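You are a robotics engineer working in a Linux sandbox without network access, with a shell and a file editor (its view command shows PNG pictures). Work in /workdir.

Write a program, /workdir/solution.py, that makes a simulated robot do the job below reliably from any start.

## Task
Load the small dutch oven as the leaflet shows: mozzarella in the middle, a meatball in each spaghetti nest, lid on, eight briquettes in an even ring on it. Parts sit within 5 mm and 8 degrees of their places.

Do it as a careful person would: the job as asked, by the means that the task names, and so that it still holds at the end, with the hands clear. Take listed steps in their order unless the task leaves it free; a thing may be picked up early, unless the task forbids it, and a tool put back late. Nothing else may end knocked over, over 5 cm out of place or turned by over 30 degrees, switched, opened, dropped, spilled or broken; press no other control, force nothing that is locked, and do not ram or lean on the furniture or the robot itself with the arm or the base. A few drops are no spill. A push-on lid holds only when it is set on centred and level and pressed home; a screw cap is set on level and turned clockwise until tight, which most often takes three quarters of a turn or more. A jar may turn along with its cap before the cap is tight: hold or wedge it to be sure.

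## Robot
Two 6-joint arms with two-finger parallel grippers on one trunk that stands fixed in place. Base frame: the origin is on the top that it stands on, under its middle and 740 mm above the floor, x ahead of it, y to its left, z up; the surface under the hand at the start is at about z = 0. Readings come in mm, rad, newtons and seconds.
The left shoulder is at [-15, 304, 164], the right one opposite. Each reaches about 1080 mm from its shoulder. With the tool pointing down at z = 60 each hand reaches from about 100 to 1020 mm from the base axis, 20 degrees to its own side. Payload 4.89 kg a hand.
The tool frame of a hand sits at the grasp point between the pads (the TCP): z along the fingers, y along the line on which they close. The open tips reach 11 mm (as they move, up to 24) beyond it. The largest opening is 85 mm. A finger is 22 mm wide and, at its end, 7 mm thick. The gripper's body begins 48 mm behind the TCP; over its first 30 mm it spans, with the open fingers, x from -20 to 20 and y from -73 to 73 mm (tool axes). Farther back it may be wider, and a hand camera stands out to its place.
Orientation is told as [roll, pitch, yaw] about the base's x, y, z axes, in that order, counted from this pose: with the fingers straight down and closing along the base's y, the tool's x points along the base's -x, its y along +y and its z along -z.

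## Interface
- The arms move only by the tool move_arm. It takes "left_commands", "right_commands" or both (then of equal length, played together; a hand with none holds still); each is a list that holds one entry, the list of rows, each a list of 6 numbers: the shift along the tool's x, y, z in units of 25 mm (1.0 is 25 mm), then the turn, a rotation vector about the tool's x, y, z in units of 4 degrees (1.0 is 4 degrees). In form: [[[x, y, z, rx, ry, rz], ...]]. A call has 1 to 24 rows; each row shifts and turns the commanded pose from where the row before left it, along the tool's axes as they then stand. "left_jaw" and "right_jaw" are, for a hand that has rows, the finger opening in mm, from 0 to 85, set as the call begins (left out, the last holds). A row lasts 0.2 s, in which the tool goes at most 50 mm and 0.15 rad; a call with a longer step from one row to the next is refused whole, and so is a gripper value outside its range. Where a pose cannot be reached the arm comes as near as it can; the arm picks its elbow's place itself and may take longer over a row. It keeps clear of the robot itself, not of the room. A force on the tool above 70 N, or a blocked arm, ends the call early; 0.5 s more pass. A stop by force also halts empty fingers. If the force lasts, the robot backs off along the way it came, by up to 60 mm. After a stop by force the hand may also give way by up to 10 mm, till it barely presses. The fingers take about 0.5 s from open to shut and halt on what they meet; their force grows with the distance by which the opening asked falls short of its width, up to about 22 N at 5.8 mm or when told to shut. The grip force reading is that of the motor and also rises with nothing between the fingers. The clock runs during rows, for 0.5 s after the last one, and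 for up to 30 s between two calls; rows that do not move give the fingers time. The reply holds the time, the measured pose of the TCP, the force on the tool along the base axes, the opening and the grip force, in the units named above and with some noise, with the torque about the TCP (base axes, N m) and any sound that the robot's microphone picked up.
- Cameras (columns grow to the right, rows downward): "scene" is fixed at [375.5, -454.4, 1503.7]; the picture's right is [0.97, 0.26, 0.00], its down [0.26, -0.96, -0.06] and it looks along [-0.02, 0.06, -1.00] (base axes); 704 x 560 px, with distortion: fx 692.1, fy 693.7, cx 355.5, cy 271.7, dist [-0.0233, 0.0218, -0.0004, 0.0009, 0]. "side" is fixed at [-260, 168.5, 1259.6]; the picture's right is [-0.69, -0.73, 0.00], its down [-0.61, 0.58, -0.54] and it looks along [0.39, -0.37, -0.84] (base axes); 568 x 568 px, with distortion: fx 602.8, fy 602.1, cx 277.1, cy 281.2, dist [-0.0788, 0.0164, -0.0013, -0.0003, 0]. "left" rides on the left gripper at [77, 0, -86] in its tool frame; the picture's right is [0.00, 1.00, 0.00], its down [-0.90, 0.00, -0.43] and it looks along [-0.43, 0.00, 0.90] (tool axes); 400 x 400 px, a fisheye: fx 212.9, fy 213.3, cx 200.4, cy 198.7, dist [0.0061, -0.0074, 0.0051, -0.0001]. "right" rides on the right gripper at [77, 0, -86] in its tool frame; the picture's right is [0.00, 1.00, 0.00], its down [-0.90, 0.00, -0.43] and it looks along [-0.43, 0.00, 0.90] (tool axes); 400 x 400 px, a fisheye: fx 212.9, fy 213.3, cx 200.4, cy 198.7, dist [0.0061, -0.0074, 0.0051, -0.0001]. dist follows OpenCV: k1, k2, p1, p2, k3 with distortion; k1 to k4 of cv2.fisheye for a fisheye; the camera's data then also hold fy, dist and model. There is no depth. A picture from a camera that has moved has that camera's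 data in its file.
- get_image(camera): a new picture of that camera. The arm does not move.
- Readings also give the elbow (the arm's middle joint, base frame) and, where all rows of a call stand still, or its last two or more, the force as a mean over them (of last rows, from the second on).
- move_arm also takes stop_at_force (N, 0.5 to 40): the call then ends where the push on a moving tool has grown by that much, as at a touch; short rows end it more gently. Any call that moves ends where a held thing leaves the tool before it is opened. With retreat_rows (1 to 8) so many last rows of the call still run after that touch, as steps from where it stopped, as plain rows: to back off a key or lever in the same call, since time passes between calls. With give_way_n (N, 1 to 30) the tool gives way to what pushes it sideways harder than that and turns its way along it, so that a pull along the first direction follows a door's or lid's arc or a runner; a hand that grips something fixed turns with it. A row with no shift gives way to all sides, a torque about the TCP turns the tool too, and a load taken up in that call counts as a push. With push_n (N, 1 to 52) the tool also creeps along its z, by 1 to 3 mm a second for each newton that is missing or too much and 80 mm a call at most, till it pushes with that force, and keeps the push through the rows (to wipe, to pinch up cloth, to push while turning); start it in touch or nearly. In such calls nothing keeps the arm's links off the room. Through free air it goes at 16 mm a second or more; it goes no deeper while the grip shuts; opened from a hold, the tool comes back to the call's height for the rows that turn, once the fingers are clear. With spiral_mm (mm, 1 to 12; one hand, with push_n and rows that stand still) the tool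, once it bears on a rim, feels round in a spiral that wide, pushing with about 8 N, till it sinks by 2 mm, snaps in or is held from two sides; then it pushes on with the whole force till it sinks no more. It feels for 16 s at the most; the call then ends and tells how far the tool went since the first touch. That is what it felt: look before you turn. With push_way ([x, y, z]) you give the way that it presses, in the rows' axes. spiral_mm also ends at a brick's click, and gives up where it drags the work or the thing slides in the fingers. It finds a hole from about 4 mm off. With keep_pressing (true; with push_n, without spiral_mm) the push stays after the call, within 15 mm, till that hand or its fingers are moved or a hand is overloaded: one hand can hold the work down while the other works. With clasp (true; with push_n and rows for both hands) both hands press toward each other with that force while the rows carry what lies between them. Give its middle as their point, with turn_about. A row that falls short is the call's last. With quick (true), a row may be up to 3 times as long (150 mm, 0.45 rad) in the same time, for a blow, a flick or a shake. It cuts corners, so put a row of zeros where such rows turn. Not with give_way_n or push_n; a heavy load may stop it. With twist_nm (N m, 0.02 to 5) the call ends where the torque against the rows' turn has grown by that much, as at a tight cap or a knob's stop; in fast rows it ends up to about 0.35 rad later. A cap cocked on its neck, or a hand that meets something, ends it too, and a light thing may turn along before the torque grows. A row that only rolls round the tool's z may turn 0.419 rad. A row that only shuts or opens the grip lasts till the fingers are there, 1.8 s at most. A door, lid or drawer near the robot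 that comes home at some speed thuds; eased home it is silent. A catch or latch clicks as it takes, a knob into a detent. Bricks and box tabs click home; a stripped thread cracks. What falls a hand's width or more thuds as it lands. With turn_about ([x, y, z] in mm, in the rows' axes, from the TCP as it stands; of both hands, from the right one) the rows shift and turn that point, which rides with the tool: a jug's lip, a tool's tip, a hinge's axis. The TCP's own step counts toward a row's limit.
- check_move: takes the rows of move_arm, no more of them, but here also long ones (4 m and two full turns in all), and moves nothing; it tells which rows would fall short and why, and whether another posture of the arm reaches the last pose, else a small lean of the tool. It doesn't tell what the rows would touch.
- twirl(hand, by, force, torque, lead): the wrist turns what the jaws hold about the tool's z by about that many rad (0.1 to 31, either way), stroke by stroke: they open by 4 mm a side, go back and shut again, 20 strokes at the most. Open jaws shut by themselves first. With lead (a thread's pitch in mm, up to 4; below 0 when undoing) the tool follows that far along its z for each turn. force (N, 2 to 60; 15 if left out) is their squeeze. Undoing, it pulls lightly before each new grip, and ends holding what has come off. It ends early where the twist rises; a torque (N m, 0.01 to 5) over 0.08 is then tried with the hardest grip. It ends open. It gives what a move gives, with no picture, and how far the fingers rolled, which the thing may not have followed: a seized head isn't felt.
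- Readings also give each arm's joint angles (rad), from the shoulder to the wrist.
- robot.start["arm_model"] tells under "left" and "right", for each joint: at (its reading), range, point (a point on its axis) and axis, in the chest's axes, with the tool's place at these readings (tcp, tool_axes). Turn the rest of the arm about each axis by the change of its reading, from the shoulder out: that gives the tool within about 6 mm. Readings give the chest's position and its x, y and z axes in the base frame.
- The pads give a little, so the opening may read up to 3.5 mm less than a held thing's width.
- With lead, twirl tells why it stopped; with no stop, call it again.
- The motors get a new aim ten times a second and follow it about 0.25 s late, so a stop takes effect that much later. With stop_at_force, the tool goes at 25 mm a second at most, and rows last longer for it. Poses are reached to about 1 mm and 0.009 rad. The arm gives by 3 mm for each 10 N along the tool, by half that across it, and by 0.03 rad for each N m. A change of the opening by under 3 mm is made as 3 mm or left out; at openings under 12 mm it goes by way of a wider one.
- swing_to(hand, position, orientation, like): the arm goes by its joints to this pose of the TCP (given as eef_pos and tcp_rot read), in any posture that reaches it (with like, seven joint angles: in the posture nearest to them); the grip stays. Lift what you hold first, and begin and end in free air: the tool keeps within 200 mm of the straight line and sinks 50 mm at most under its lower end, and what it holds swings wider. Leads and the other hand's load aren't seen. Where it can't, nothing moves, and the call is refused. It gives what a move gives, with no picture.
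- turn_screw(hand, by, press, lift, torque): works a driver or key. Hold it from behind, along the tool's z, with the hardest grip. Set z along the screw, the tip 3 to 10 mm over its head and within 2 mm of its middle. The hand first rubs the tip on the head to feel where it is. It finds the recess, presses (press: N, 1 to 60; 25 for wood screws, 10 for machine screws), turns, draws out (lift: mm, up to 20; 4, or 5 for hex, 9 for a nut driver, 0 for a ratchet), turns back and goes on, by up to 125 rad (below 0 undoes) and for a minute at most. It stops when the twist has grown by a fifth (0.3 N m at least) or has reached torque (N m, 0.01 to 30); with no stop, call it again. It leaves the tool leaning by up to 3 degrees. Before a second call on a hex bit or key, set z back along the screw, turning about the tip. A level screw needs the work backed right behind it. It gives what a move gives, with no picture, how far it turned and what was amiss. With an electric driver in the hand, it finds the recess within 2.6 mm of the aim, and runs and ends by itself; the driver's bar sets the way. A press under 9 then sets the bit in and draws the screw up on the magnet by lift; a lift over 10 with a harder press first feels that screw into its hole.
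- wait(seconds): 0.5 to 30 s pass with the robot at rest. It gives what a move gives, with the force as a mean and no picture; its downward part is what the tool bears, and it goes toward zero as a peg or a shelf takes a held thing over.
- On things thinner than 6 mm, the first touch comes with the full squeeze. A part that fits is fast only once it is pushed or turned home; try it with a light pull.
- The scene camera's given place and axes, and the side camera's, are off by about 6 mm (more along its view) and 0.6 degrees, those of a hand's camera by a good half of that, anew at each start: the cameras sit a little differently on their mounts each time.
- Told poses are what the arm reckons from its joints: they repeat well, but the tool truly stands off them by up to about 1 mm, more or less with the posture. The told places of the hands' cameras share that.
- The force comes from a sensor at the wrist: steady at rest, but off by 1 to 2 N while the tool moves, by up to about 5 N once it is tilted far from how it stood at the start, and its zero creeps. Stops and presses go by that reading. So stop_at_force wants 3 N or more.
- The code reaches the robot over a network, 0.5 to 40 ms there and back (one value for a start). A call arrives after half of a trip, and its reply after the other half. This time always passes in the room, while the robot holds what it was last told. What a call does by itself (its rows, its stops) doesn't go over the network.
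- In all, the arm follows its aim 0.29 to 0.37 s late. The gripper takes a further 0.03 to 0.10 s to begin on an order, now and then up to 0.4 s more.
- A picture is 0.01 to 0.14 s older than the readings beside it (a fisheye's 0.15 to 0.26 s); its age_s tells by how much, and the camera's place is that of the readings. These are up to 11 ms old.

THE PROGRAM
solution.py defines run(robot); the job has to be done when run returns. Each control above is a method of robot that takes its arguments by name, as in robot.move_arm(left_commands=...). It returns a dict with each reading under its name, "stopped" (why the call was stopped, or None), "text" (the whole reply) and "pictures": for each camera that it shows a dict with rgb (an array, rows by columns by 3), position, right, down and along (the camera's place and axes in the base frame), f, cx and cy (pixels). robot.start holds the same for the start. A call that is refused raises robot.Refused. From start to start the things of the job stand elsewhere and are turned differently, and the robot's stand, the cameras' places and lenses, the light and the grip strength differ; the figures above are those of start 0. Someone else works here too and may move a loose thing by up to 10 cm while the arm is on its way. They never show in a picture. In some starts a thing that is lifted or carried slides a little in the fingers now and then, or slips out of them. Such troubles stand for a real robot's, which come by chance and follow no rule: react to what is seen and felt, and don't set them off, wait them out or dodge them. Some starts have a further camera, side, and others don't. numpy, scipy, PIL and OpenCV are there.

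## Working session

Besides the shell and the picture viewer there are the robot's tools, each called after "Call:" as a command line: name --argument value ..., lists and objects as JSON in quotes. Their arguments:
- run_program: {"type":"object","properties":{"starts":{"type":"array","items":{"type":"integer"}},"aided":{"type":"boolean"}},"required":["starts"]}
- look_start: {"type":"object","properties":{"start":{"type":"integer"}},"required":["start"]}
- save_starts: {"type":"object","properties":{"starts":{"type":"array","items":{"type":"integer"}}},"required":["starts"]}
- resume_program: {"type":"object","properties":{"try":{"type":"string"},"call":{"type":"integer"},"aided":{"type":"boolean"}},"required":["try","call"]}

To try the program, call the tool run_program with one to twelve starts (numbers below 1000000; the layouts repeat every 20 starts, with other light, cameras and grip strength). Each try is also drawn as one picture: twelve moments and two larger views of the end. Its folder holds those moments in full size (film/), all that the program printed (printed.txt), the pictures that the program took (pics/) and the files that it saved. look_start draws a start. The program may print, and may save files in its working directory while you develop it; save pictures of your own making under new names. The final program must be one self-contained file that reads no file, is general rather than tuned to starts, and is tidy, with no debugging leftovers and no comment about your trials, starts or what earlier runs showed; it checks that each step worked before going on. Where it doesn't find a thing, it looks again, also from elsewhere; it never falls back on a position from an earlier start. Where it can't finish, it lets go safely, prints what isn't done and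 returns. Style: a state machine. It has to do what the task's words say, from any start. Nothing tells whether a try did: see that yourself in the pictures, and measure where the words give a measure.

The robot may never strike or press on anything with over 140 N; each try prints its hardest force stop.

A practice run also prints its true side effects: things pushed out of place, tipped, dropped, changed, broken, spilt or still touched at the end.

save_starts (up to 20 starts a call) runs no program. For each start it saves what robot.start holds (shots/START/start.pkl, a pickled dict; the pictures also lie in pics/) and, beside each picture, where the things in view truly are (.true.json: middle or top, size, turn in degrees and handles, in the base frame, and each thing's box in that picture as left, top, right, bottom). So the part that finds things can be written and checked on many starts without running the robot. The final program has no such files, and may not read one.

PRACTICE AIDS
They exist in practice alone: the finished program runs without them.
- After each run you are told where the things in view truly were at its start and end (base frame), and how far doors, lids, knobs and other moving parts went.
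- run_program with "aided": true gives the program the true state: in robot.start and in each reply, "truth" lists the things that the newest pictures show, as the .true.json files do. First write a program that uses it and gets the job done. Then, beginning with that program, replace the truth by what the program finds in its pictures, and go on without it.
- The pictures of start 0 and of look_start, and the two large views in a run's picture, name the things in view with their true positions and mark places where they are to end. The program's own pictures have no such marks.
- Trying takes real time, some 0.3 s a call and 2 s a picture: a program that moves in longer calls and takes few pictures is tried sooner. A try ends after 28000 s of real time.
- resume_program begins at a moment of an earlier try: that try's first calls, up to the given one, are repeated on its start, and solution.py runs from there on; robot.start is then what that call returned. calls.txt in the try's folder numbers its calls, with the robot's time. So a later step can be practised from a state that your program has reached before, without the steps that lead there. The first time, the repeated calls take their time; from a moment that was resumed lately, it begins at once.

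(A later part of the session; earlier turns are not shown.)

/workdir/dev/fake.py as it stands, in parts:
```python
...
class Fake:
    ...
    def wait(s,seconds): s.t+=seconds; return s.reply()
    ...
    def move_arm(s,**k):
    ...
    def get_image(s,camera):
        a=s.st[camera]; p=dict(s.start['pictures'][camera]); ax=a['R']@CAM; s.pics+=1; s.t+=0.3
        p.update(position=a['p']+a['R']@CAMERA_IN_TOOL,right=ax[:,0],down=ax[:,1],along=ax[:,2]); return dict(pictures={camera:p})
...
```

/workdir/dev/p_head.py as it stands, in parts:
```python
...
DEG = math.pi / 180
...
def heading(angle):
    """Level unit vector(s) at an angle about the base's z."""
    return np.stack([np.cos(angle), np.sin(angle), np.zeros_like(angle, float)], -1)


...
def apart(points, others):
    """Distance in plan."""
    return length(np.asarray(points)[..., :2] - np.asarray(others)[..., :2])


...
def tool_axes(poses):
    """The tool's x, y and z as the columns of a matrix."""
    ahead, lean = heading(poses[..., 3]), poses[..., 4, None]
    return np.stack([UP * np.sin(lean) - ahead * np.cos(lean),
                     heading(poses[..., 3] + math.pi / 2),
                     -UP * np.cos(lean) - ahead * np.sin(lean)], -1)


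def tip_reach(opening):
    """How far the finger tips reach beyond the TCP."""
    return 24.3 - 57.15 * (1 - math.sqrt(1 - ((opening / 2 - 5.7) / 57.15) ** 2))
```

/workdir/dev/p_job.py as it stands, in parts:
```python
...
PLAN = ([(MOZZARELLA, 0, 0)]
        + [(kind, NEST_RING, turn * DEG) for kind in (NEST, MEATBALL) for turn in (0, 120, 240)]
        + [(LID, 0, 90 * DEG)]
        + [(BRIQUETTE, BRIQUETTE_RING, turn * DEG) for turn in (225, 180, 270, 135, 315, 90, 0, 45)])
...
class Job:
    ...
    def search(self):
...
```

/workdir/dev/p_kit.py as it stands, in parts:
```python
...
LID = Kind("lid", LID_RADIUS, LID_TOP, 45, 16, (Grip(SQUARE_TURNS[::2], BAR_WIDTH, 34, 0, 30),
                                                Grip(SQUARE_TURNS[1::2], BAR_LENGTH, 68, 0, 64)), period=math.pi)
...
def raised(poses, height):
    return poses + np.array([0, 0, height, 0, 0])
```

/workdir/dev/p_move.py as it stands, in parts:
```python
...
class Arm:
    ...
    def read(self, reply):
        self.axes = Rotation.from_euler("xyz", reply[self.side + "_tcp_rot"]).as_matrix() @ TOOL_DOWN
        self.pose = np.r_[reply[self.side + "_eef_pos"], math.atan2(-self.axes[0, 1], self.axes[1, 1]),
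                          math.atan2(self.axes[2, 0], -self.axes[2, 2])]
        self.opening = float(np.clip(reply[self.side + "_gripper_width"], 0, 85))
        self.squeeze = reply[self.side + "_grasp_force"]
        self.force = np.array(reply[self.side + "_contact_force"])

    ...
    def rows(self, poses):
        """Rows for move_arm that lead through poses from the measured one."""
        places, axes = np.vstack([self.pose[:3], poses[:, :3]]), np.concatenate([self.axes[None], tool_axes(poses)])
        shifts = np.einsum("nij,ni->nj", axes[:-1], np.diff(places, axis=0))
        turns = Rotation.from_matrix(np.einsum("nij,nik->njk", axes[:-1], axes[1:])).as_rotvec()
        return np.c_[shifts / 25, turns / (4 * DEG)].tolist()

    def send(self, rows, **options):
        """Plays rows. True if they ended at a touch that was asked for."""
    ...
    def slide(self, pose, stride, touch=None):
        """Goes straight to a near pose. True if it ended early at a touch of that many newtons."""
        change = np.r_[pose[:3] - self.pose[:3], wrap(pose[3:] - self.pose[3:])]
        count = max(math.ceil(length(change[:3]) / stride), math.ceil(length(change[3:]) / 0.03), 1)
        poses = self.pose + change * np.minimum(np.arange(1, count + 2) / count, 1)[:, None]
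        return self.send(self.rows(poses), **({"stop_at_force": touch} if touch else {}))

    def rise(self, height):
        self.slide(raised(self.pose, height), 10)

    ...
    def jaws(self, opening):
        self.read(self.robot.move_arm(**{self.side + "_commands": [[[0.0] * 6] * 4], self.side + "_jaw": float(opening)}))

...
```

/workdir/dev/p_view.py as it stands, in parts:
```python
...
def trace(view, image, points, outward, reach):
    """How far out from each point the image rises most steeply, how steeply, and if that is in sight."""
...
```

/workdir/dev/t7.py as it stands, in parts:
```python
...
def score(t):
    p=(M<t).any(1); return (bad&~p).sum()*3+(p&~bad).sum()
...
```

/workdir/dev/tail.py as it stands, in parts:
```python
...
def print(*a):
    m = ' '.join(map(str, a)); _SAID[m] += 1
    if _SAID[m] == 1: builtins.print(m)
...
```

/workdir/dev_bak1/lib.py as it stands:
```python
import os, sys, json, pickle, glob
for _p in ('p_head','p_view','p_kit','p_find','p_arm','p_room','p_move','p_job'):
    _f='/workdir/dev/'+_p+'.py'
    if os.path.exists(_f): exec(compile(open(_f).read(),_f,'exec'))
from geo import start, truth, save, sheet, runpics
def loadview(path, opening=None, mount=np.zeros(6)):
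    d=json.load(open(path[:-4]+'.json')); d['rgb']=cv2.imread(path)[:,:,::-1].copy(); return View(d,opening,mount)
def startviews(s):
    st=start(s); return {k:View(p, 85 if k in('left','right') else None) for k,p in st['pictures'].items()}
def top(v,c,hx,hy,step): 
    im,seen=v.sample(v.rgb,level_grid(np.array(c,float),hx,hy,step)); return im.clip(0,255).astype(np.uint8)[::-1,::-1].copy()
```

```bash
cd /workdir/dev; cat > score.py <<'E'
"""Final offsets from the truth of aided logs: python score.py RUNS"""
from lib import *
OY={0:-400,1:-250,2:-500,3:-400,4:-100,5:0,6:-500,7:-300,8:-500,9:-250,10:0,11:-350,12:-500,13:-100,14:-500,15:0,16:-200,17:-500,18:-100,19:-100}
allm=[]
for d in sys.argv[1:]:
    d=d.rstrip('/'); L=pickle.load(open(d+'/log.pkl','rb')); s=int(d.split('start')[1])%20
    o=np.array([275 if s==9 else 325,OY[s],0.])
    last={}
    for l in L:
        for t in l['truth'] or []:
            c=np.array(t['centre'])
            for i,(k,r,a) in enumerate(PLAN):
                if k.name[:4] in t['name'] or (k is LID and 'lid' in t['name']):
                    g=o+heading(np.array(a))*r
                    if apart(c,g)<15 and (c[2]<70 if i<7 else 110<c[2]<127): last[i]=(c-g,t)
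    out=[]
    for i in range(16):
        out.append('%.1f'%np.hypot(*last[i][0][:2]) if i in last else '--')
        if 4<=i<7 and i in last: allm.append((np.hypot(*last[i][0][:2]),apart(last[i][0],last[i-3][0]),last[i][1]['tilt']))
    print(os.path.basename(d),'|',out[0],'|',*out[1:4],'|',*out[4:7],'|',out[7],'|',*out[8:],'| tilt',[last[i][1]['tilt'] for i in range(4,7) if i in last])
a=np.array(allm); print('meatball off nominal',np.percentile(a[:,0],[50,90,97,100]).round(1),'off nest',np.percentile(a[:,1],[50,90,97,100]).round(1))
E
python score.py ../runs/025_start* ../runs/015_start{40,43,44,47,49,57,59} ../runs/014_start{9,13,22,23,28,30,32,34,35,36,38}
```

```text
025_start41 | 1.0 | 0.3 0.3 1.3 | 2.5 0.3 3.5 | 1.4 | 0.7 1.0 1.6 0.8 1.5 1.2 0.3 0.6 | tilt [0, 0, 0]
025_start45 | 0.0 | 2.1 0.3 2.0 | 4.2 0.9 2.3 | 1.4 | 2.5 3.0 3.4 2.9 1.5 3.4 2.0 1.7 | tilt [41, 0, 0]
025_start46 | 2.2 | 1.2 1.5 0.3 | 0.7 2.9 2.2 | 1.4 | 1.5 1.0 0.7 1.5 0.8 2.3 0.7 1.5 | tilt [42, 0, 0]
025_start51 | 1.0 | 1.0 0.3 0.7 | 1.7 2.9 0.3 | 1.4 | 0.6 1.0 0.3 0.7 0.7 0.3 2.9 0.8 | tilt [0, 30, 0]
025_start53 | 0.0 | 0.7 0.3 0.7 | 2.4 4.2 1.5 | 0.0 | 0.6 0.7 0.7 1.5 1.7 0.3 0.3 0.6 | tilt [0, 76, 0]
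025_start60 | 1.0 | 1.0 1.3 2.5 | 2.6 2.6 3.2 | 2.2 | 2.6 3.3 2.0 2.8 1.7 1.6 1.2 2.9 | tilt [27, 0, 0]
025_start62 | 1.4 | 1.6 1.5 1.5 | 2.3 1.9 2.3 | 1.4 | 1.6 2.0 2.0 2.6 1.5 2.0 1.3 2.0 | tilt [0, 0, 9]
025_start63 | 1.4 | 0.3 1.2 0.7 | 2.0 2.3 3.4 | 1.0 | 0.6 1.2 2.0 1.5 0.8 1.6 1.0 2.9 | tilt [0, 0, 30]
025_start68 | 1.0 | 0.7 1.7 1.3 | 2.6 2.4 1.2 | 1.4 | 2.5 2.4 1.2 3.7 2.6 1.6 1.7 1.6 | tilt [0, 10, 0]
025_start69 | 1.4 | 1.6 0.9 1.5 | 1.6 1.9 1.1 | 1.0 | 0.7 1.2 1.2 1.6 1.5 1.0 1.2 0.7 | tilt [0, 0, 14]
015_start40 | 1.0 | 1.2 1.2 1.2 | 0.3 0.7 1.7 | 0.0 | 1.5 1.3 1.0 2.1 2.1 1.0 0.3 1.7 | tilt [0, 0, 0]
015_start43 | 1.0 | 1.6 0.3 0.3 | 1.3 1.3 2.2 | 1.4 | 0.6 0.7 1.2 0.6 0.7 0.7 1.0 0.7 | tilt [0, 0, 3]
015_start44 | 2.0 | 1.0 0.3 0.3 | 1.2 2.6 0.3 | 1.0 | 0.8 0.3 1.0 0.7 1.5 0.7 1.0 2.9 | tilt [0, 0, 0]
015_start47 | 1.0 | 1.6 1.2 1.3 | 2.5 1.3 2.4 | 1.4 | 0.6 1.0 2.0 0.7 1.5 0.7 1.0 0.6 | tilt [0, 11, 0]
015_start49 | 1.4 | 0.7 0.7 1.2 | 1.2 2.5 2.2 | 1.0 | 1.5 0.3 1.0 0.7 0.7 1.2 0.7 1.6 | tilt [0, 0, 0]
015_start57 | 1.0 | 0.3 1.3 0.9 | 3.0 2.1 3.2 | 1.4 | 1.5 3.3 1.3 1.5 0.6 1.7 0.3 2.6 | tilt [6, 0, 41]
015_start59 | 1.4 | 0.7 1.3 1.1 | 2.6 1.2 2.0 | 2.0 | 1.6 1.7 1.0 2.9 4.3 2.5 3.0 1.5 | tilt [0, 0, 0]
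014_start9 | 1.0 | 1.7 0.7 2.2 | 3.8 0.3 1.3 | 2.2 | 2.6 1.6 2.1 1.5 1.7 1.0 2.6 1.5 | tilt [0, 0, 0]
014_start13 | 0.0 | 0.3 0.9 1.9 | 0.3 0.3 0.7 | 2.0 | 2.1 2.0 2.4 1.7 1.5 0.7 1.3 1.5 | tilt [0, 0, 0]
014_start22 | 1.0 | 1.2 1.2 2.3 | 1.7 1.7 1.3 | 2.2 | 2.1 2.5 2.6 3.4 3.0 3.0 2.9 1.6 | tilt [0, 0, 42]
014_start23 | 1.0 | 1.2 1.7 0.7 | 3.4 1.3 0.3 | 1.0 | 0.7 1.2 0.3 0.7 0.8 0.3 2.1 0.6 | tilt [0, 0, 0]
014_start28 | 1.0 | 1.0 1.3 1.2 | 2.0 1.1 0.3 | 2.0 | 0.6 1.0 1.6 2.9 2.8 1.7 1.0 1.7 | tilt [0, 0, 0]
014_start30 | 1.0 | 1.0 0.3 0.7 | 1.6 1.2 1.7 | 0.0 | 0.7 0.7 1.0 1.6 0.7 1.7 0.3 0.7 | tilt [18, 112, 0]
014_start32 | 1.0 | 1.7 1.5 1.3 | 2.0 0.3 1.1 | 1.4 | 0.7 1.2 1.6 0.6 1.7 1.6 0.3 0.7 | tilt [0, 0, 89]
014_start34 | 1.0 | 1.7 1.2 0.7 | 1.2 2.7 3.1 | 1.0 | 2.1 2.5 2.0 1.5 1.6 1.0 1.2 0.8 | tilt [0, 0, 0]
014_start35 | 1.0 | 0.7 0.7 0.7 | 1.0 1.9 2.0 | 0.0 | 1.5 0.7 1.0 2.2 0.8 1.2 1.0 0.8 | tilt [0, 0, 0]
014_start36 | 1.4 | 0.3 2.3 1.1 | 1.6 0.3 1.3 | 2.0 | 1.5 0.3 2.5 0.8 1.5 0.7 0.7 1.7 | tilt [0, 0, 0]
014_start38 | 1.0 | 0.3 1.7 1.3 | 1.2 0.9 1.9 | 2.2 | 0.6 2.4 2.4 1.5 1.6 2.0 2.1 0.8 | tilt [0, 0, 8]
meatball off nominal [1.7 3.1 3.7 4.2] off nest [1.4 2.8 3.6 4.1]
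```

```bash
cd /workdir/dev; cat p_room.py; cat > t62.py <<'E'
import sys,re,os
for d in sys.argv[1:]:
    T=open(d+'/trace.txt').read().split('\n')
    for i,l in enumerate(T):
        if l.startswith('PLACE') and 'meatball' in l:
            j=i+1
            while j<len(T) and not T[j].startswith(('INSPECT','RECOVER','MEASURE')): j+=1
            blk=T[i:j]; pic=[b for b in blk if 'pic ' in b]; ih=[b for b in blk if 'in hand' in b]; rows=[b for b in blk if ' rows ' in b]; jw=[b for b in blk if ' jaw ' in b]
            if not(pic and ih and rows and jw): continue
            k=j+1
            while k<len(T) and not T[k][:1].isupper(): k+=1
            m=[b for b in T[j:k] if 'meat off' in b]
            pk=[b for b in T[max(i-12,0):i] if 'jaw 25' in b]
            print(os.path.basename(d)[-7:],re.search(r'\] (\[.*\])',pic[0]).group(1),'g',pk[-1].split(' w ')[1][:12] if pk else '',ih[0].strip()[8:],'| z',re.search(r'\[(.*?)\]',rows[-1]).group(1).split()[2],'F',re.search(r'F (\[.*?\])',rows[-1]).group(1),'T' if 'stopped' in rows[-1] else ' ','|',m[-1].split('goal')[1].split('q')[0] if m else '',re.findall('TILT\d+',m[-1]) if m else '')
E
python t62.py ../runs/025_start* 2>/dev/null; python - <<'E'
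import pickle
L=pickle.load(open('/workdir/runs/025_start45/log.pkl','rb'))
for l in (L[0],L[46]): print([t for t in l['truth'] if 'meat' in t['name'] or 'nest' in t['name']][:4])
E
```

```text
# ---------------------------------------------------------------- what is known of the room

POLE = np.array([[-10 - 0.2 * z, 0, z + 70, 55] for z in range(0, 700, 50)] + [[35, 0, 70, 48]], float)


def corner_gap(outside, above):
    """Gap to a body, from how far a point lies beside it and above it."""
    return np.hypot(np.maximum(outside, 0), np.maximum(above, 0)) + np.minimum(np.maximum(outside, above), 0)


def wall_gap(balls, centre, foot, top):
    """Gap to a thin round wall whose section runs from foot to top, both (radius, z)."""
    section, run = np.stack([apart(balls, centre), balls[..., 2] - centre[2]], -1) - foot, np.subtract(top, foot)
    return length(section - np.clip(section @ run / (run @ run), 0, 1)[..., None] * run) - 2.5


@dataclass
class Room:
    oven: Spot = None
    leaflet: Spot = None
    things: list = field(default_factory=list)
    ground: list = field(default_factory=list)  # [x, y, radius] of the patches where the kit was seen

    def gap(self, balls, taken=None):
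        """Smallest gap, for each pose, from balls to the room; they may touch what is to be taken."""
        place, ears = self.oven.place, self.oven.yaw + math.pi / 2
        gaps = [balls[..., 2], wall_gap(balls, place, (85, 0), (RIM_RADIUS - 2.5, RIM_Z - 2.5))]
        gaps += [length(balls[..., :3] - place - heading(ears + turn * DEG) * (EAR_REACH - 12) - UP * (EAR_Z - 6)) - 13
                 for turn in (-7, 7, 173, 187)]
        posts = [(place, SAUCE_RADIUS, SAUCE_Z)]
        for thing in self.things:
            if thing.kind is LID:
                gaps.append(wall_gap(balls, thing.place, (102, 3), (LID_RADIUS - 1.5, LID_EDGE - 2)))
                posts.append((thing.place, 100, thing.place[2] + LID_FACE))
                posts += [(thing.place + heading(thing.yaw) * shift, 8, thing.place[2] + LID_TOP)
                          for shift in (-18, -6, 6, 18) if thing is not taken]
            elif thing is not taken:
                posts.append((thing.place, thing.kind.radius, thing.place[2] + thing.kind.height))
        gaps += [corner_gap(apart(balls, place) - radius, balls[..., 2] - top) for place, radius, top in posts]
        if self.leaflet:
            left, _, face = page_axes(self.leaflet.yaw)
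            offset = balls[..., :3] - self.leaflet.place
            beside = np.hypot(np.maximum(abs(offset @ left) - PAGE_WIDTH / 2 - 20, 0), np.maximum(offset @ face - 8, 0))
            gaps.append(corner_gap(beside, offset[..., 2] - PAGE_HEIGHT * math.cos(PAGE_LEAN) - 25))
            gaps.append(PAGE_HEIGHT * math.sin(PAGE_LEAN) + 70 - offset[..., 0])
        return np.minimum((np.min(gaps, 0) - balls[..., 3]).min(1), gap_between(balls, POLE[None]))

    def beyond(self, balls):
        """How far balls lie outside the ground on which the kit was seen."""
        patches = np.array(self.ground)
        return (apart(balls[:, :, None], patches) - patches[:, 2]).min(2)

    def overhang(self, balls):
        """How far low balls reach out over unknown ground."""
        reach = np.minimum(self.beyond(balls), 3 * (170 - balls[..., 2]) + 2 * balls[..., 3]) + balls[..., 3]
        return np.maximum(reach, 0).max(1)

    def unknown_gap(self, balls):
        """Gap to what may stand on unknown ground: the farther out, the higher it may be."""
        flank = (balls[..., 2] - 2.5 * (self.beyond(balls) - 110)) / 2.7
        return (np.maximum(flank, balls[..., 2] - 280) - balls[..., 3]).min(1)

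    def free(self, balls, taken):
        return np.minimum(self.gap(balls, taken), self.unknown_gap(balls))

    def lid(self):
        return next((thing for thing in self.things if thing.kind is LID), None)

    def covered(self):
        return self.lid() is not None and self.lid().place[2] > RIM_Z / 2

    def on_oven(self, spot):
        return apart(spot.place, self.oven.place) < RIM_RADIUS

    def stand(self, kind, place, yaw=0.0):
        """The spot of a small part that stands on whatever there is at a place."""
        z, brim, lid = TRAY_Z, 0.0, self.lid()
        if lid and apart(place, lid.place) < LID_RADIUS:
            z, brim = lid.place[2] + LID_FACE, lid.place[2] + LID_FACE + 7
        elif kind is MEATBALL and (nest := self.nearest(NEST, place, 12)):
            z, brim = nest.place[2] + NEST_FLOOR, nest.place[2] + NEST.height + 2.5
        elif apart(place, self.oven.place) < RIM_RADIUS:
            z = SAUCE_Z
        return Spot(at_height(place, z), yaw, kind, brim)

    def nearest(self, kind, place, reach):
        near = [thing for thing in self.things if thing.kind is kind and apart(thing.place, place) < reach]
        return min(near, key=lambda thing: apart(thing.place, place), default=None)

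    def add(self, thing):
        self.things.append(thing)
        self.ground.append([*thing.place[:2], thing.kind.radius + 12])

    def shows(self, view, thing):
        """Whether a view has a good sight of where a thing stands."""
        rim = thing.middle + AROUND[::10] * thing.kind.radius
        share = (view.place[2] - RIM_Z) / (view.place[2] - thing.middle[2])
        through = apart(view.place + (rim - view.place) * share, self.oven.place) < RIM_RADIUS
        hidden = thing.place[2] < RIM_Z / 2 and (through.any() if self.covered() or not self.on_oven(thing) else not through.all())
        steep = apart(view.place, thing.place) < 0.7 * (view.place[2] - thing.middle[2])
        return steep and not hidden and view.sample(view.clear, rim[None])[1].mean() > 0.8

    def hides(self, eye, point):
        """Whether the leaflet, whose drawings look like parts, lies on a line of sight."""
        left, upward, face = page_axes(self.leaflet.yaw)
        before, behind = (eye - self.leaflet.place) @ face, (point - self.leaflet.place) @ face
        hit = eye + (point - eye) * before / (before - behind + 1e-9) - self.leaflet.place
        return before * behind < 0 and abs(hit @ left) < PAGE_WIDTH / 2 + 15 and hit @ upward < PAGE_HEIGHT + 25


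start41 [-104.9    6.8] g 29.5 g 14.4  [-1.3 -0.1 -0.1] tilt 0 | z 86.1 F [ 0.1 -0.6 -0.6]   |  [-0.9 -0.8  0. ]   []
start41 [14.9  7.3] g 30.8 g 18.0  [0.3 0.5 0.1] tilt 1 | z 86.2 F [ 0.  -0.8  0.5]   |  [0.1 0.4 0. ]   []
start41 [-104.7   -7. ] g 29.2 g 11.8  [ 0.1 -0.1 -0.4] tilt 1 | z 87.3 F [-0.5 -1.1  0.2]   |  [-0.7 -0.9  0. ]   []
start45 [-59.9  21. ] g 28.8 g 9.9   [0.7 0.1 0.2] tilt 0 | z 90.5 F [-0.9  0.8  1.1] T |  [ 2.  -0.5  0. ]   ['TILT41']
start45 [-60.2  14.1] g 30.0 g 13.4  [ 0.2 -0.5 -0.2] tilt 0 | z 86.8 F [-0.8  0.6  0.1]   |  [ 2.3 -0.4  0. ]   ['TILT41']
start45 [-30.   28.4] g 29.6 g 13.2  [-1.   0.2  0.7] tilt 0 | z 92.5 F [-0.9  1.4  0.4] T |  [ 2.5 -0.1  0. ]   ['TILT41']
start46 [-59.8  21.2] g 28.8 g 12.9  [-0.2 -0.8 -0.8] tilt 1 | z 89.7 F [-0.3  0.1  0.8] T |  [0.4 0.1 0. ]   ['TILT42']
start46 [ 0.  14.4] g 29.2 g 12.6  [-0.3 -0.2  2.3] tilt 4 | z 87.5 F [-0.6  1.1  0.4]   |  [0.5 0.2 0. ]   ['TILT42']
start46 [-29.5  13.8] g 29.2 g 12.5  [-0.5 -0.4 -0.1] tilt 0 | z 86.1 F [-0.2  0.4  0.3]   |  [0.8 0.2 0. ]   ['TILT42']
start51 [-14.8  14. ] g 28.5 g 15.6  [-0.5 -0.3  0.3] tilt 1 | z 86.9 F [-0.5  0.5 -0.2]   |  [ 1.7 -0.6  0. ]   []
start51 [30.5  7.4] g 30.7 g 24.9  [-0.6  1.   0.8] tilt 1 | z 86.7 F [ 0.1  0.  -0.3]   |  [-1.5  0.3  0. ]   ['TILT30']
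start51 [15.4  6.6] g 28.8 g 16.3  [-0.4  0.4  0.9] tilt 0 | z 85.8 F [-0.1 -0.2 -0.1]   |  [-1.4  0.6  0. ]   ['TILT30']
start53 [-60.1  14. ] g 28.8 g 9.6   [ 1.1 -0.2  0.6] tilt 1 | z 87.4 F [ 0.  -0.3  1.2]   |  [-0.8 -0.9  0. ]   []
start53 [-59.8   6.8] g 28.8 g 11.5  [-0.4  0.7  1.3] tilt 62 | z 86.2 F [-0.1 -0.6  0.2]   |  [-0.7 -1.2  0. ]   []
start53 [-44.8  21. ] g 29.5 g 14.0  [ 0.1 -0.   0.1] tilt 1 | z 89.5 F [-1.  -0.9  0.9] T |  [-0.5  1.1  0. ]   []
start60 [-0.  13.7] g 28.5 g 10.8  [-0.9  0.5  0.6] tilt 1 | z 87.3 F [-0.1 -0.8  1.1]   |  [1.9 0.1 0. ]   ['TILT27']
start60 [29.7  6.9] g 30.7 g 19.9  [-0.9  0.1  0.4] tilt 1 | z 85.9 F [0.1 0.  1. ]   |  [ 1.9 -0.2  0. ]   ['TILT27']
start60 [14.6  6.8] g 28.9 g 12.1  [ 0.4  0.5 -0.7] tilt 0 | z 85.7 F [-0.3 -0.4  0.8]   |  [ 1.7 -0.1  0. ]   ['TILT27']
start62 [-14.6  14.2] g 29.2 g 14.8  [-0.6  0.1  0.5] tilt 0 | z 86.2 F [ 0.6 -0.9 -0.6]   |  [-0.4  0.9  0. ]   []
start62 [ 0.5 14.3] g 28.4 g 13.0  [-1.  -0.5  1.7] tilt 0 | z 86.9 F [ 0.6 -0.1  0. ]   |  [-0.7  1.2  0. ]   []
start62 [-29.6  21. ] g 28.4 g 12.7  [-0.3  0.2  0.4] tilt 0 | z 87.5 F [ 0.6 -0.3  1.3]   |  [-0.5  1.2  0. ]   []
start63 [ 0.3 14.3] g 28.9 g 6.8   [-0.3 -0.7 -0.2] tilt 0 | z 87.4 F [0.  0.5 0.2]   |  [ 1.8 -0.5  0. ]   []
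start63 [30.1  6.9] g 30.4 g 10.0  [-0.8  0.2  1. ] tilt 0 | z 86.3 F [0.4 0.4 0. ]   |  [ 1.8 -0.8  0. ]   []
start63 [-0.5 14.1] g 28.1 g 6.5   [-1.3 -0.1  1.4] tilt 0 | z 87.3 F [0.1 0.2 0.1]   |  [ 1.5 -0.9  0. ]   []
start68 [-59.4  21.2] g 28.8 g 8.9   [ 0.  -0.6  0.4] tilt 1 | z 90.2 F [ 0.  -0.1  0.3] T |  [ 0.7 -1.2  0. ]   []
start68 [ 0.5 14.2] g 30.4 g 14.5  [1.5 0.1 0.8] tilt 4 | z 87.6 F [-0.4  0.2 -0.6]   |  [ 0.5 -1.   0. ]   []
start68 [-14.8   7. ] g 28.4 g 9.1   [ 1.2 -0.   0.4] tilt 1 | z 86.7 F [-0.3  0.4 -0.7]   |  [ 0.5 -1.   0. ]   []
start69 [-44.8   6.9] g 29.4 g 18.3  [-0.8  0.4 -0.6] tilt 2 | z 85.7 F [-0.1  0.4  0.1]   |  [ 0.3 -0.1  0. ]   []
start69 [45.   6.8] g 30.7 g 22.3  [-1.1  0.2 -0.3] tilt 1 | z 87. F [-0.3  0.8  0.3]   |  [ 0.2 -0.1  0. ]   []
start69 [44.9 13.9] g 29.1 g 15.7  [-0.2 -0.6  0.6] tilt 0 | z 87.1 F [ 0.1 -0.8  0.7]   |  [ 0.1 -0.6  0. ]   []
[{'name': 'spaghetti nest', 'centre': [286.0, 382.0, 17.0], 'size': [54.0, 54.0, 26.0], 'yaw': -103.0, 'tilt': 0, 'foot_top_z': [4.0, 30.0]}, {'name': 'frozen meatball', 'centre': [206.0, 347.0, 18.0], 'size': [28.0, 30.0, 27.0], 'yaw': -103.0, 'tilt': 0, 'foot_top_z': [4.0, 31.0]}, {'name': 'spaghetti nest', 'centre': [267.0, 302.0, 17.0], 'size': [54.0, 54.0, 26.0], 'yaw': -33.0, 'tilt': 0, 'foot_top_z': [4.0, 30.0]}, {'name': 'frozen meatball', 'centre': [192.0, 289.0, 18.0], 'size': [28.0, 30.0, 27.0], 'yaw': -3.0, 'tilt': 0, 'foot_top_z': [4.0, 31.0]}]
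[{'name': 'spaghetti nest', 'centre': [297.0, -46.0, 46.0], 'size': [54.0, 54.0, 26.0], 'yaw': -43.0, 'tilt': 0, 'foot_top_z': [33.0, 59.0]}, {'name': 'frozen meatball', 'centre': [297.0, -44.0, 58.0], 'size': [28.0, 30.0, 27.0], 'yaw': -91.0, 'tilt': 0, 'foot_top_z': [44.0, 71.0]}, {'name': 'spaghetti nest', 'centre': [299.0, 45.0, 46.0], 'size': [54.0, 54.0, 26.0], 'yaw': -64.0, 'tilt': 0, 'foot_top_z': [33.0, 59.0]}, {'name': 'frozen meatball', 'centre': [381.0, 2.0, 59.0], 'size': [28.0, 30.0, 27.0], 'yaw': -4.0, 'tilt': 41, 'foot_top_z': [36.0, 83.0]}]
```

```bash
cd /workdir; cp solution.py dev/sol_025.py; grep -n -A12 "^PICK.*nest" runs/025_start68/trace.txt | head -16 | cut -c1-150; cat dev/build.sh; sed -n 1,94p dev/p_arm.py | grep -n -A22 "def hand_balls"; cat > dev/xhead.py <<'E'

np.set_printoptions(precision=1, suppress=True, linewidth=200)
class X(Arm):
    def __init__(s, robot, side):
        s.robot, s.side, s.load = robot, side, None
        s.read(robot.wait(seconds=0.5))
    def truth(s, name):
        return [t for t in s.robot.get_image(camera=s.side)['truth'] if name in t['name']]
    def still(s):
        r = s.robot.move_arm(**{s.side + '_commands': [[[0.] * 6] * 2]}); s.read(r); return np.array(r[s.side + '_mean force'])
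E
cat > dev/m1.py <<'E'
def run(robot):
    a = X(robot, 'right'); yaw = a.pose[3]
    nest = min(a.truth('nest'), key=lambda t: apart(np.array(t['centre']), a.pose)); c = np.array(nest['centre']); print(nest, a.pose)
    a.jaws(29)
    for tag, p, top in (('nest', c, 30), ('table', np.array([400., -190, 0]), 0)):
      for lean in np.array([0, 7, 14, 21, 28]) * DEG:
        pose = np.r_[p[:2], top, yaw, lean]; pose[:3] -= tool_axes(pose)[:, 2] * tip_reach(29); pose[2] += 11 * np.sin(lean)
        a.slide(np.r_[a.pose[:2], 100, a.pose[3:]], 10); a.slide(np.r_[pose[:2], 100, pose[3:]], 15); a.slide(raised(pose, 7), 8); f0 = a.still(); out = []
        for k in range(24):
            a.send(a.rows(raised(a.pose, -0.6)[None])); f = a.still() - f0; out.append((round(a.pose[2] - pose[2], 1), round(f[2], 1)))
            if f[2] > 3: break
        print(tag, round(lean / DEG), *['%s/%s' % o for o in out[-5:]], f)
    a.slide(np.r_[a.pose[:2], 100, a.pose[3:]], 10)
E
cat > dev/xb.sh <<'E'
#!/bin/bash
cd /workdir/dev; cat p_head.py p_view.py p_kit.py p_find.py p_arm.py p_room.py p_move.py xhead.py $1 > ../solution.py
E
chmod +x dev/xb.sh; dev/xb.sh m1.py
```

```text
47:PICK t=101 call=62 right nest
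48-      63 jaw 63.00 [ 280.5 -213.1   98.2] F [-0.5  0.4 -0.4] w 63.2 g 0.0  
49-    pic 10 call 66 right [ 296.3 -266.2   69.8] [29.9  7.2]
50-      67 rows 4 [ 296.8 -266.6   59.2] F [ 0.   0.4 -0.2] w 63.2 g 0.0  
51-      68 rows 10 [ 297.1 -266.3   36.7] F [-0.9  0.3 -0.6] w 63.2 g 0.1  
52-      69 jaw 47.00 [ 297.1 -266.3   36.8] F [-0.4  0.6  0.2] w 49.2 g 5.1  
53-   thing [ 295.3 -267.5    5.6] q1.00 err [1.3 0.5 1.6]
54-PLACE t=114 call=70 right nest
55-    pic 11 call 73 right [ 381.9 -499.2  159.6] [0.5 7.5]
56-   in hand [ 1.9 -0.7  1.6] tilt 1 
57-      74 rows 18 [ 381.6 -499.4   77.7] F [-0.3  0.5 -0.9] w 49.2 g 5.1  
58-      75 rows 15 [ 381.7 -499.4   65.9] F [-0.3  0.  -0.8] w 49.2 g 4.8 stopped in row 14 (right hand): the force on the tool changed by as mu 
59-      76 jaw 57.50 [ 381.7 -499.4   65.9] F [-0.3  0.4  0. ] w 57.6 g 0.1  
--
68:PICK t=142 call=85 right nest
69-      86 jaw 63.00 [ 251.3 -157.2   96.1] F [ 0.3  0.5 -0.1] w 63.2 g 0.0  
#!/bin/bash
# build.sh [cheat flags | -]  : with an argument adds the dev tail
cd /workdir/dev
cat p_head.py p_view.py p_kit.py p_find.py p_arm.py p_room.py p_move.py p_job.py > /workdir/solution.py
if [ -n "$1" ]; then sed "s/__CHEAT__/'$1'/" tail.py >> /workdir/solution.py; fi
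python -m py_compile /workdir/solution.py && wc -l /workdir/solution.py
7:def hand_balls(opening):
8-    """Balls [x, y, z, radius] in the tool's axes that cover the gripper and its camera."""
9-    half, tip = opening / 2, tip_reach(opening)
10-    balls = [[0, 0, -z, 42] for z in (92, 125, 165)] + [[80, 0, -92, 21], [86, 0, -106, 24], [60, 0, -125, 18]]
11-    for side in (-1, 1):
12-        balls += [[0, side * 18, -68, 24], [0, side * (36 + half * 0.38), -66, 22],
13-                  [0, side * (half + 15), -40, 17], [0, side * (half + 7), -16, 12]]
14-        balls += [[x, side * (half + 3.5), tip - 3.5, 3.5] for x in (-7.5, 0, 7.5)]
15-        balls += [[x, side * (half + 6), tip - 21, 7] for x in (-4, 4)]
16-    return np.array(balls, float)
17-
18-
19-def load_balls(kind):
20-    """Balls, from the TCP and along the base's axes, that cover a thing in the hand."""
21-    if kind is LID:
22-        return np.array([[*(way[:2] * 95), -41, 13] for way in AROUND[::5]] + [[0, 0, -41, 13]])
23-    return np.array([[0.0, 0, -15, 22]] if kind else np.zeros((0, 4)))
24-
25-
26-def gap_between(balls, others):
27-    """Smallest gap, for each pose, between two sets of balls."""
28-    balls, others = balls.astype(np.float32)[:, :, None], others.astype(np.float32)[:, None]
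29-    square = sum((balls[..., axis] - others[..., axis]) ** 2 for axis in range(3))
```

Call:
resume_program --try "025_start68" --call 66 --aided true

```text
start 68: the program ran to its end; ended at 449 s after 332 calls; force stops 0; side effects: none; picture: runs/026_start68/film.png
truly, at the start (base frame, mm): small oven lid middle [219.0, -809.0, 26.0], turned 97.0 degrees; mozzarella piece middle [231.0, -93.0, 15.0], turned 88.0 degrees; spaghetti nest middle [301.0, -104.0, 17.0], turned -92.0 degrees; frozen meatball middle [229.0, -153.0, 18.0], turned -92.0 degrees; spaghetti nest middle [298.0, -186.0, 17.0], turned -22.0 degrees; frozen meatball middle [226.0, -213.0, 18.0], turned 8.0 degrees; spaghetti nest middle [294.0, -268.0, 17.0], turned 48.0 degrees; frozen meatball middle [224.0, -273.0, 18.0], turned 108.0 degrees; quick-light briquette middle [496.0, -118.0, 17.0], turned -88.0 degrees; quick-light briquette middle [497.0, -186.0, 17.0], turned -84.0 degrees; quick-light briquette middle [498.0, -254.0, 17.0], turned -91.0 degrees; quick-light briquette middle [499.0, -322.0, 17.0], turned -94.0 degrees; quick-light briquette middle [564.0, -117.0, 17.0], turned -96.0 degrees; quick-light briquette middle [565.0, -185.0, 17.0], turned -95.0 degrees; quick-light briquette middle [566.0, -253.0, 17.0], turned -90.0 degrees; quick-light briquette middle [567.0, -321.0, 17.0], turned -96.0 degrees
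truly, at the end (base frame, mm): small oven lid middle [219.0, -809.0, 26.0], turned 97.0 degrees; mozzarella piece middle [324.0, -500.0, 44.0], turned 29.0 degrees; spaghetti nest middle [301.0, -104.0, 17.0], turned -92.0 degrees; frozen meatball middle [229.0, -153.0, 18.0], turned -92.0 degrees; spaghetti nest middle [298.0, -186.0, 17.0], turned -22.0 degrees; frozen meatball middle [227.0, -213.0, 18.0], turned 8.0 degrees; spaghetti nest middle [294.0, -268.0, 17.0], turned 48.0 degrees; frozen meatball middle [224.0, -273.0, 18.0], turned 108.0 degrees; quick-light briquette middle [496.0, -118.0, 17.0], turned -88.0 degrees; quick-light briquette middle [497.0, -186.0, 17.0], turned -84.0 degrees; quick-light briquette middle [498.0, -254.0, 17.0], turned -91.0 degrees; quick-light briquette middle [499.0, -322.0, 17.0], turned -94.0 degrees; quick-light briquette middle [564.0, -117.0, 17.0], turned -96.0 degrees; quick-light briquette middle [565.0, -185.0, 17.0], turned -95.0 degrees; quick-light briquette middle [566.0, -253.0, 17.0], turned -90.0 degrees; quick-light briquette middle [567.0, -321.0, 17.0], turned -96.0 degrees
{'name': 'spaghetti nest', 'centre': [294.0, -268.0, 17.0], 'size': [54.0, 54.0, 26.0], 'yaw': 48.0, 'tilt': 0, 'foot_top_z': [4.0, 30.0]} [ 296.3 -266.3   70.     0.5    0.1]
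nest 0 0.6/0.4 -0.2/1.3 -0.5/2.7 -0.5/2.7 -0.8/5.5 [-1.4 -0.4  5.5]
nest 7 0.4/-0.2 -0.5/1.2 -0.8/2.6 -0.8/2.6 -1.1/5.4 [-1.1  0.5  5.4]
nest 14 0.0/-0.0 0.0/-0.1 -0.7/1.6 -0.9/2.7 -1.0/3.2 [-0.2 -0.7  3.2]
nest 21 0.8/0.2 -0.1/0.0 -0.2/0.1 -0.9/1.4 -1.1/3.1 [-0.8  0.   3.1]
nest 28 -0.9/1.0 -1.0/2.5 -1.1/2.7 -1.1/2.8 -1.4/6.6 [-0.   1.5  6.5]
table 0 2.0/0.3 0.8/0.3 0.8/-0.1 0.4/1.5 0.4/3.1 [-1.  -0.2  3.1]
table 7 1.8/0.2 1.0/0.1 0.1/1.5 0.1/1.5 0.0/3.5 [-0.3 -0.6  3.5]
table 14 1.8/-0.3 0.8/-0.2 0.8/-0.2 0.2/1.4 0.2/3.3 [-0.9 -0.5  3.3]
table 21 1.8/-0.3 0.8/-0.3 0.8/-0.3 -0.2/0.3 -0.1/3.4 [-0.8 -0.7  3.4]
table 28 1.5/0.3 1.5/0.3 0.6/0.1 0.1/0.7 0.1/3.2 [-0.8 -0.7  3.2]
```

```bash
cd /workdir; grep -A8 "^PLACE.*meatball" runs/025_start45/trace.txt | grep -E "rows|jaw|pic" | cut -c1-170;  grep -A8 "^PLACE.*meatball" runs/025_start68/trace.txt | grep -E "rows|jaw|pic" | head -4 | cut -c1-170; cat > dev/m2.py <<'E'
def run(robot):
    a = X(robot, 'right'); yaw = a.pose[3]; rng = np.random.default_rng(1)
    nests = [np.array(t['centre']) for t in a.truth('nest')]
    def go(pose, z=95):
        a.slide(np.r_[a.pose[:2], z, a.pose[3:]], 10); a.slide(np.r_[pose[:2], z, pose[3:]], 15); a.slide(raised(pose, 6), 8)
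    def at(p, tipz, lean, yaw):
        pose = np.r_[p[:2], tipz, yaw, lean]; pose[:3] -= tool_axes(pose)[:, 2] * tip_reach(29); return pose
    def ball(p): return min(a.truth('meat'), key=lambda t: apart(np.array(t['centre']), p))
    balls = [np.array(t['centre']) for t in a.truth('meat')]
    for b, n, (above, ask) in zip(balls, nests, CASES):
        # above: tips this far above the equator
        lean = 7 * DEG; a.jaws(39); pose = at(b, 17.5 + above, lean, yaw); go(pose); a.slide(pose, 2); a.jaws(ask)
        print('above', above, 'ask', ask, 'w', a.opening, 'g', a.squeeze)
        try:
            a.rise(45); t0 = ball(a.pose); robot.wait(seconds=30); t1 = ball(a.pose); a.still()
            print('  creep', t0['centre'], t0['tilt'], t1['centre'], t1['tilt'], a.opening, a.squeeze)
            out = []
            for k in range(10):
                pose = at(n + np.r_[rng.uniform(-1, 1, 2), 0], 30, lean, yaw); pose[2] += 11 * np.sin(lean) + 0.5; go(pose, 75); a.slide(pose, 1)
                t0 = ball(n); a.jaws(33.5); a.rise(15); t1 = ball(n)
                out.append('%d>%d z%d>%d d%.0f' % (t0['tilt'], t1['tilt'], t0['centre'][2], t1['centre'][2], apart(np.array(t1['centre']), n)))
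                if t1['tilt'] > 8: break
                yaw2 = yaw + rng.uniform(-.5, .5)
                pose = at(np.array(t1['centre']), 30, lean, yaw2); pose[2] += 11 * np.sin(lean) + 0.5; a.jaws(39); go(pose, 75); a.slide(pose, 1); a.jaws(ask)
                out.append('[%.1f/%.1f]' % (a.opening, a.squeeze)); a.rise(20)
            print('  ', *out)
        except Snag as e: print('  ', *out, 'snag', e)
        pose = at(n, 33, lean, yaw); go(pose, 75); a.slide(pose, 2); a.jaws(39); a.rise(30)
CASES = [(0, 25), (2, 26), (3.5, 26.5)]
E
dev/xb.sh m2.py
```

```text
    pic 33 call 174 left [381.1  -4.2 172.7] [-59.9  21. ]
      175 rows 16 [379.8  -5.  100. ] F [-0.9  1.2 -0.4] w 28.8 g 10.5  
      176 rows 14 [380.2  -4.9  90.5] F [-0.9  0.8  1.1] w 28.8 g 10.5 stopped in row 14 (left hand): the force on the tool changed by as muc 
      177 jaw 33.50 [380.2  -4.9  90.4] F [-0.5  0.6  0.3] w 34.0 g 0.0  
    pic 34 call 182 left [352.5 -48.4 147.7] [-59.9  12.8]
    pic 37 call 196 left [300.2  40.7 172.2] [-60.2  14.1]
      197 rows 16 [300.7  40.  100. ] F [-0.2  0.7 -0.9] w 30.0 g 12.9  
      198 rows 15 [300.9  40.5  86.8] F [-0.8  0.6  0.1] w 30.0 g 13.0  
      199 jaw 33.50 [300.9  40.5  86.8] F [-0.8  0.6  0.3] w 34.0 g 0.1  
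    pic 38 call 204 left [352.9 -48.4 147.5] [-59.9  12.9]
    pic 41 call 218 left [305.1 -51.  170.7] [-30.   28.4]
      219 rows 16 [305.4 -50.8  99.7] F [-0.8  0.5 -0.8] w 29.6 g 13.8  
      220 rows 14 [304.8 -51.   92.5] F [-0.9  1.4  0.4] w 29.6 g 13.1 stopped in row 10 (left hand): the force on the tool changed by as muc 
      221 jaw 33.50 [304.8 -51.1  92.5] F [-1.1  0.7  0. ] w 34.0 g 0.0  
    pic 42 call 226 left [372.7 -27.8 148.1] [-29.9  13. ]
    pic 23 call 141 right [ 384.5 -506.4  172.1] [-59.4  21.2]
      142 rows 16 [ 383.1 -506.5   99.8] F [-0.1 -0.1  0.3] w 28.8 g 8.2  
      143 rows 14 [ 383.1 -507.2   90.2] F [ 0.  -0.1  0.3] w 28.8 g 8.4 stopped in row 12 (right hand): the force on the tool changed by as mu 
      144 jaw 33.50 [ 383.1 -507.2   90.2] F [-0.2 -0.2  0.6] w 34.0 g 0.1  
```

Call:
resume_program --try "025_start68" --call 66 --aided true

```text
start 68: the program ran to its end; ended at 521 s after 234 calls; force stops 0; side effects: none; picture: runs/027_start68/film.png
truly, at the start (base frame, mm): small oven lid middle [219.0, -809.0, 26.0], turned 97.0 degrees; mozzarella piece middle [231.0, -93.0, 15.0], turned 88.0 degrees; spaghetti nest middle [301.0, -104.0, 17.0], turned -92.0 degrees; frozen meatball middle [229.0, -153.0, 18.0], turned -92.0 degrees; spaghetti nest middle [298.0, -186.0, 17.0], turned -22.0 degrees; frozen meatball middle [226.0, -213.0, 18.0], turned 8.0 degrees; spaghetti nest middle [294.0, -268.0, 17.0], turned 48.0 degrees; frozen meatball middle [224.0, -273.0, 18.0], turned 108.0 degrees; quick-light briquette middle [496.0, -118.0, 17.0], turned -88.0 degrees; quick-light briquette middle [497.0, -186.0, 17.0], turned -84.0 degrees; quick-light briquette middle [498.0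, -254.0, 17.0], turned -91.0 degrees; quick-light briquette middle [499.0, -322.0, 17.0], turned -94.0 degrees; quick-light briquette middle [564.0, -117.0, 17.0], turned -96.0 degrees; quick-light briquette middle [565.0, -185.0, 17.0], turned -95.0 degrees; quick-light briquette middle [566.0, -253.0, 17.0], turned -90.0 degrees; quick-light briquette middle [567.0, -321.0, 17.0], turned -96.0 degrees
truly, at the end (base frame, mm): small oven lid middle [219.0, -809.0, 26.0], turned 97.0 degrees; mozzarella piece middle [324.0, -500.0, 44.0], turned 29.0 degrees; spaghetti nest middle [301.0, -104.0, 17.0], turned -92.0 degrees; frozen meatball middle [300.0, -105.0, 29.0], turned -89.0 degrees; spaghetti nest middle [298.0, -186.0, 17.0], turned -22.0 degrees; frozen meatball middle [298.0, -188.0, 29.0], turned 4.0 degrees; spaghetti nest middle [294.0, -268.0, 17.0], turned 48.0 degrees; frozen meatball middle [224.0, -273.0, 18.0], turned 107.0 degrees; quick-light briquette middle [496.0, -118.0, 17.0], turned -88.0 degrees; quick-light briquette middle [497.0, -186.0, 17.0], turned -84.0 degrees; quick-light briquette middle [498.0, -254.0, 17.0], turned -91.0 degrees; quick-light briquette middle [499.0, -322.0, 17.0], turned -94.0 degrees; quick-light briquette middle [564.0, -117.0, 17.0], turned -96.0 degrees; quick-light briquette middle [565.0, -185.0, 17.0], turned -95.0 degrees; quick-light briquette middle [566.0, -253.0, 17.0], turned -90.0 degrees; quick-light briquette middle [567.0, -321.0, 17.0], turned -96.0 degrees
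above 0 ask 25 w 28.1 g 8.8
  creep [229.0, -153.0, 63.0] 0 [229.0, -153.0, 62.0] 1 28.1 8.6
   1>0 z32>29 d1 [26.4/4.1] snag stopped in row 3 (right hand): the held thing left the tool; the commanded pose is now the measured one
above 2 ask 26 w 27.6 g 4.1
  creep [226.0, -214.0, 62.0] 5 [226.0, -214.0, 61.0] 5 27.2 2.9
   5>0 z29>29 d1 [27.2/2.4] snag stopped in row 3 (right hand): the held thing left the tool; the commanded pose is now the measured one
above 3.5 ask 26.5 w 27.6 g 1.0
  creep [224.0, -273.0, 18.0] 0 [224.0, -273.0, 18.0] 0 27.2 0.0
   0>0 z18>18 d70 [27.2/0.0] 0>0 z18>18 d70 [27.2/0.0] 0>0 z18>18 d70 [27.2/0.1] 0>0 z18>18 d70 [26.8/0.1] 0>0 z18>18 d70 [27.2/0.1] 0>0 z18>18 d70 [26.8/0.1] 0>0 z18>18 d70 [26.8/0.0] 0>0 z18>18 d70 [26.8/0.1] 0>0 z18>18 d70 [26.8/0.0] 0>0 z18>18 d70 [26.8/0.1]
```

```bash
cd /workdir; cat > dev/m3.py <<'E'
def run(robot):
    a = X(robot, 'right'); f0 = a.still(); p0 = a.pose.copy()
    print(a.pose, [(t['centre'], t['tilt']) for t in a.truth('meat') + a.truth('nest') if t['centre'][2] > 35])
    a.slide(raised(a.pose, -5), 2); out = []
    for k in range(24):
        a.send(a.rows(raised(a.pose, -0.7)[None])); f = a.still() - f0; out.append('%.1f%s' % (a.pose[2], f))
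        if f[2] > 4: break
    print(*out); print(a.pose, [(t['centre'], t['tilt']) for t in a.truth('meat') + a.truth('nest') if t['centre'][2] > 35])
    for k in range(6):
        a.slide(p0, 3); t = a.slide(raised(p0, -12.5), 1, touch=3.5); print(t, a.pose[2], a.force)
E
dev/xb.sh m3.py
```

```text
(no output)
```

Call:
resume_program --try "025_start68" --call 142 --aided true

```text
start 68: the program ran to its end; ended at 293 s after 35 calls; force stops 0; side effects: frozen ball is still touched; picture: runs/028_start68/film.png
truly, at the start (base frame, mm): small oven lid middle [219.0, -809.0, 26.0], turned 97.0 degrees; mozzarella piece middle [231.0, -93.0, 15.0], turned 88.0 degrees; spaghetti nest middle [301.0, -104.0, 17.0], turned -92.0 degrees; frozen meatball middle [229.0, -153.0, 18.0], turned -92.0 degrees; spaghetti nest middle [298.0, -186.0, 17.0], turned -22.0 degrees; frozen meatball middle [226.0, -213.0, 18.0], turned 8.0 degrees; spaghetti nest middle [294.0, -268.0, 17.0], turned 48.0 degrees; frozen meatball middle [224.0, -273.0, 18.0], turned 108.0 degrees; quick-light briquette middle [496.0, -118.0, 17.0], turned -88.0 degrees; quick-light briquette middle [497.0, -186.0, 17.0], turned -84.0 degrees; quick-light briquette middle [498.0, -254.0, 17.0], turned -91.0 degrees; quick-light briquette middle [499.0, -322.0, 17.0], turned -94.0 degrees; quick-light briquette middle [564.0, -117.0, 17.0], turned -96.0 degrees; quick-light briquette middle [565.0, -185.0, 17.0], turned -95.0 degrees; quick-light briquette middle [566.0, -253.0, 17.0], turned -90.0 degrees; quick-light briquette middle [567.0, -321.0, 17.0], turned -96.0 degrees
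truly, at the end (base frame, mm): small oven lid middle [219.0, -809.0, 26.0], turned 97.0 degrees; mozzarella piece middle [324.0, -500.0, 44.0], turned 29.0 degrees; spaghetti nest middle [300.0, -546.0, 46.0], turned 27.0 degrees; frozen meatball middle [229.0, -153.0, 18.0], turned -92.0 degrees; spaghetti nest middle [299.0, -457.0, 46.0], turned -38.0 degrees; frozen meatball middle [227.0, -213.0, 18.0], turned 8.0 degrees; spaghetti nest middle [378.0, -500.0, 46.0], turned 19.0 degrees; frozen meatball middle [378.0, -501.0, 70.0], turned 3.0 degrees; quick-light briquette middle [496.0, -118.0, 17.0], turned -88.0 degrees; quick-light briquette middle [497.0, -186.0, 17.0], turned -84.0 degrees; quick-light briquette middle [498.0, -254.0, 17.0], turned -91.0 degrees; quick-light briquette middle [499.0, -322.0, 17.0], turned -94.0 degrees; quick-light briquette middle [564.0, -117.0, 17.0], turned -96.0 degrees; quick-light briquette middle [565.0, -185.0, 17.0], turned -95.0 degrees; quick-light briquette middle [566.0, -253.0, 17.0], turned -90.0 degrees; quick-light briquette middle [567.0, -321.0, 17.0], turned -96.0 degrees
[ 383.2 -506.6   99.7   -1.     0.4] [([378.0, -500.0, 80.0], 0), ([300.0, -546.0, 46.0], 0), ([299.0, -457.0, 46.0], 0), ([378.0, -500.0, 46.0], 0)]
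93.5[ 0.3 -0.2 -0.3] 93.5[ 0.3 -0.2 -0.3] 92.5[ 0.1  0.1 -0.2] 91.3[ 0.1 -0.3  0. ] 91.3[ 0.2 -0.3  0. ] 90.1[0.4 0.  0.2] 89.7[0.2 0.2 2.5] 89.9[-1.6  0.2  4.5]
[ 383.2 -506.6   89.9   -1.1    0.4] [([378.0, -500.0, 70.0], 1), ([300.0, -546.0, 46.0], 0), ([299.0, -457.0, 46.0], 0), ([378.0, -500.0, 46.0], 0)]
True 90.0 [-0.3  0.   0.9]
True 89.7 [ 0.1 -0.5  0.8]
True 89.9 [-0.3 -0.5  0.8]
True 90.0 [-0.5  0.   0.1]
True 90.1 [-0.3 -0.4  0.9]
True 89.8 [-0.6 -0.1  0.8]
```

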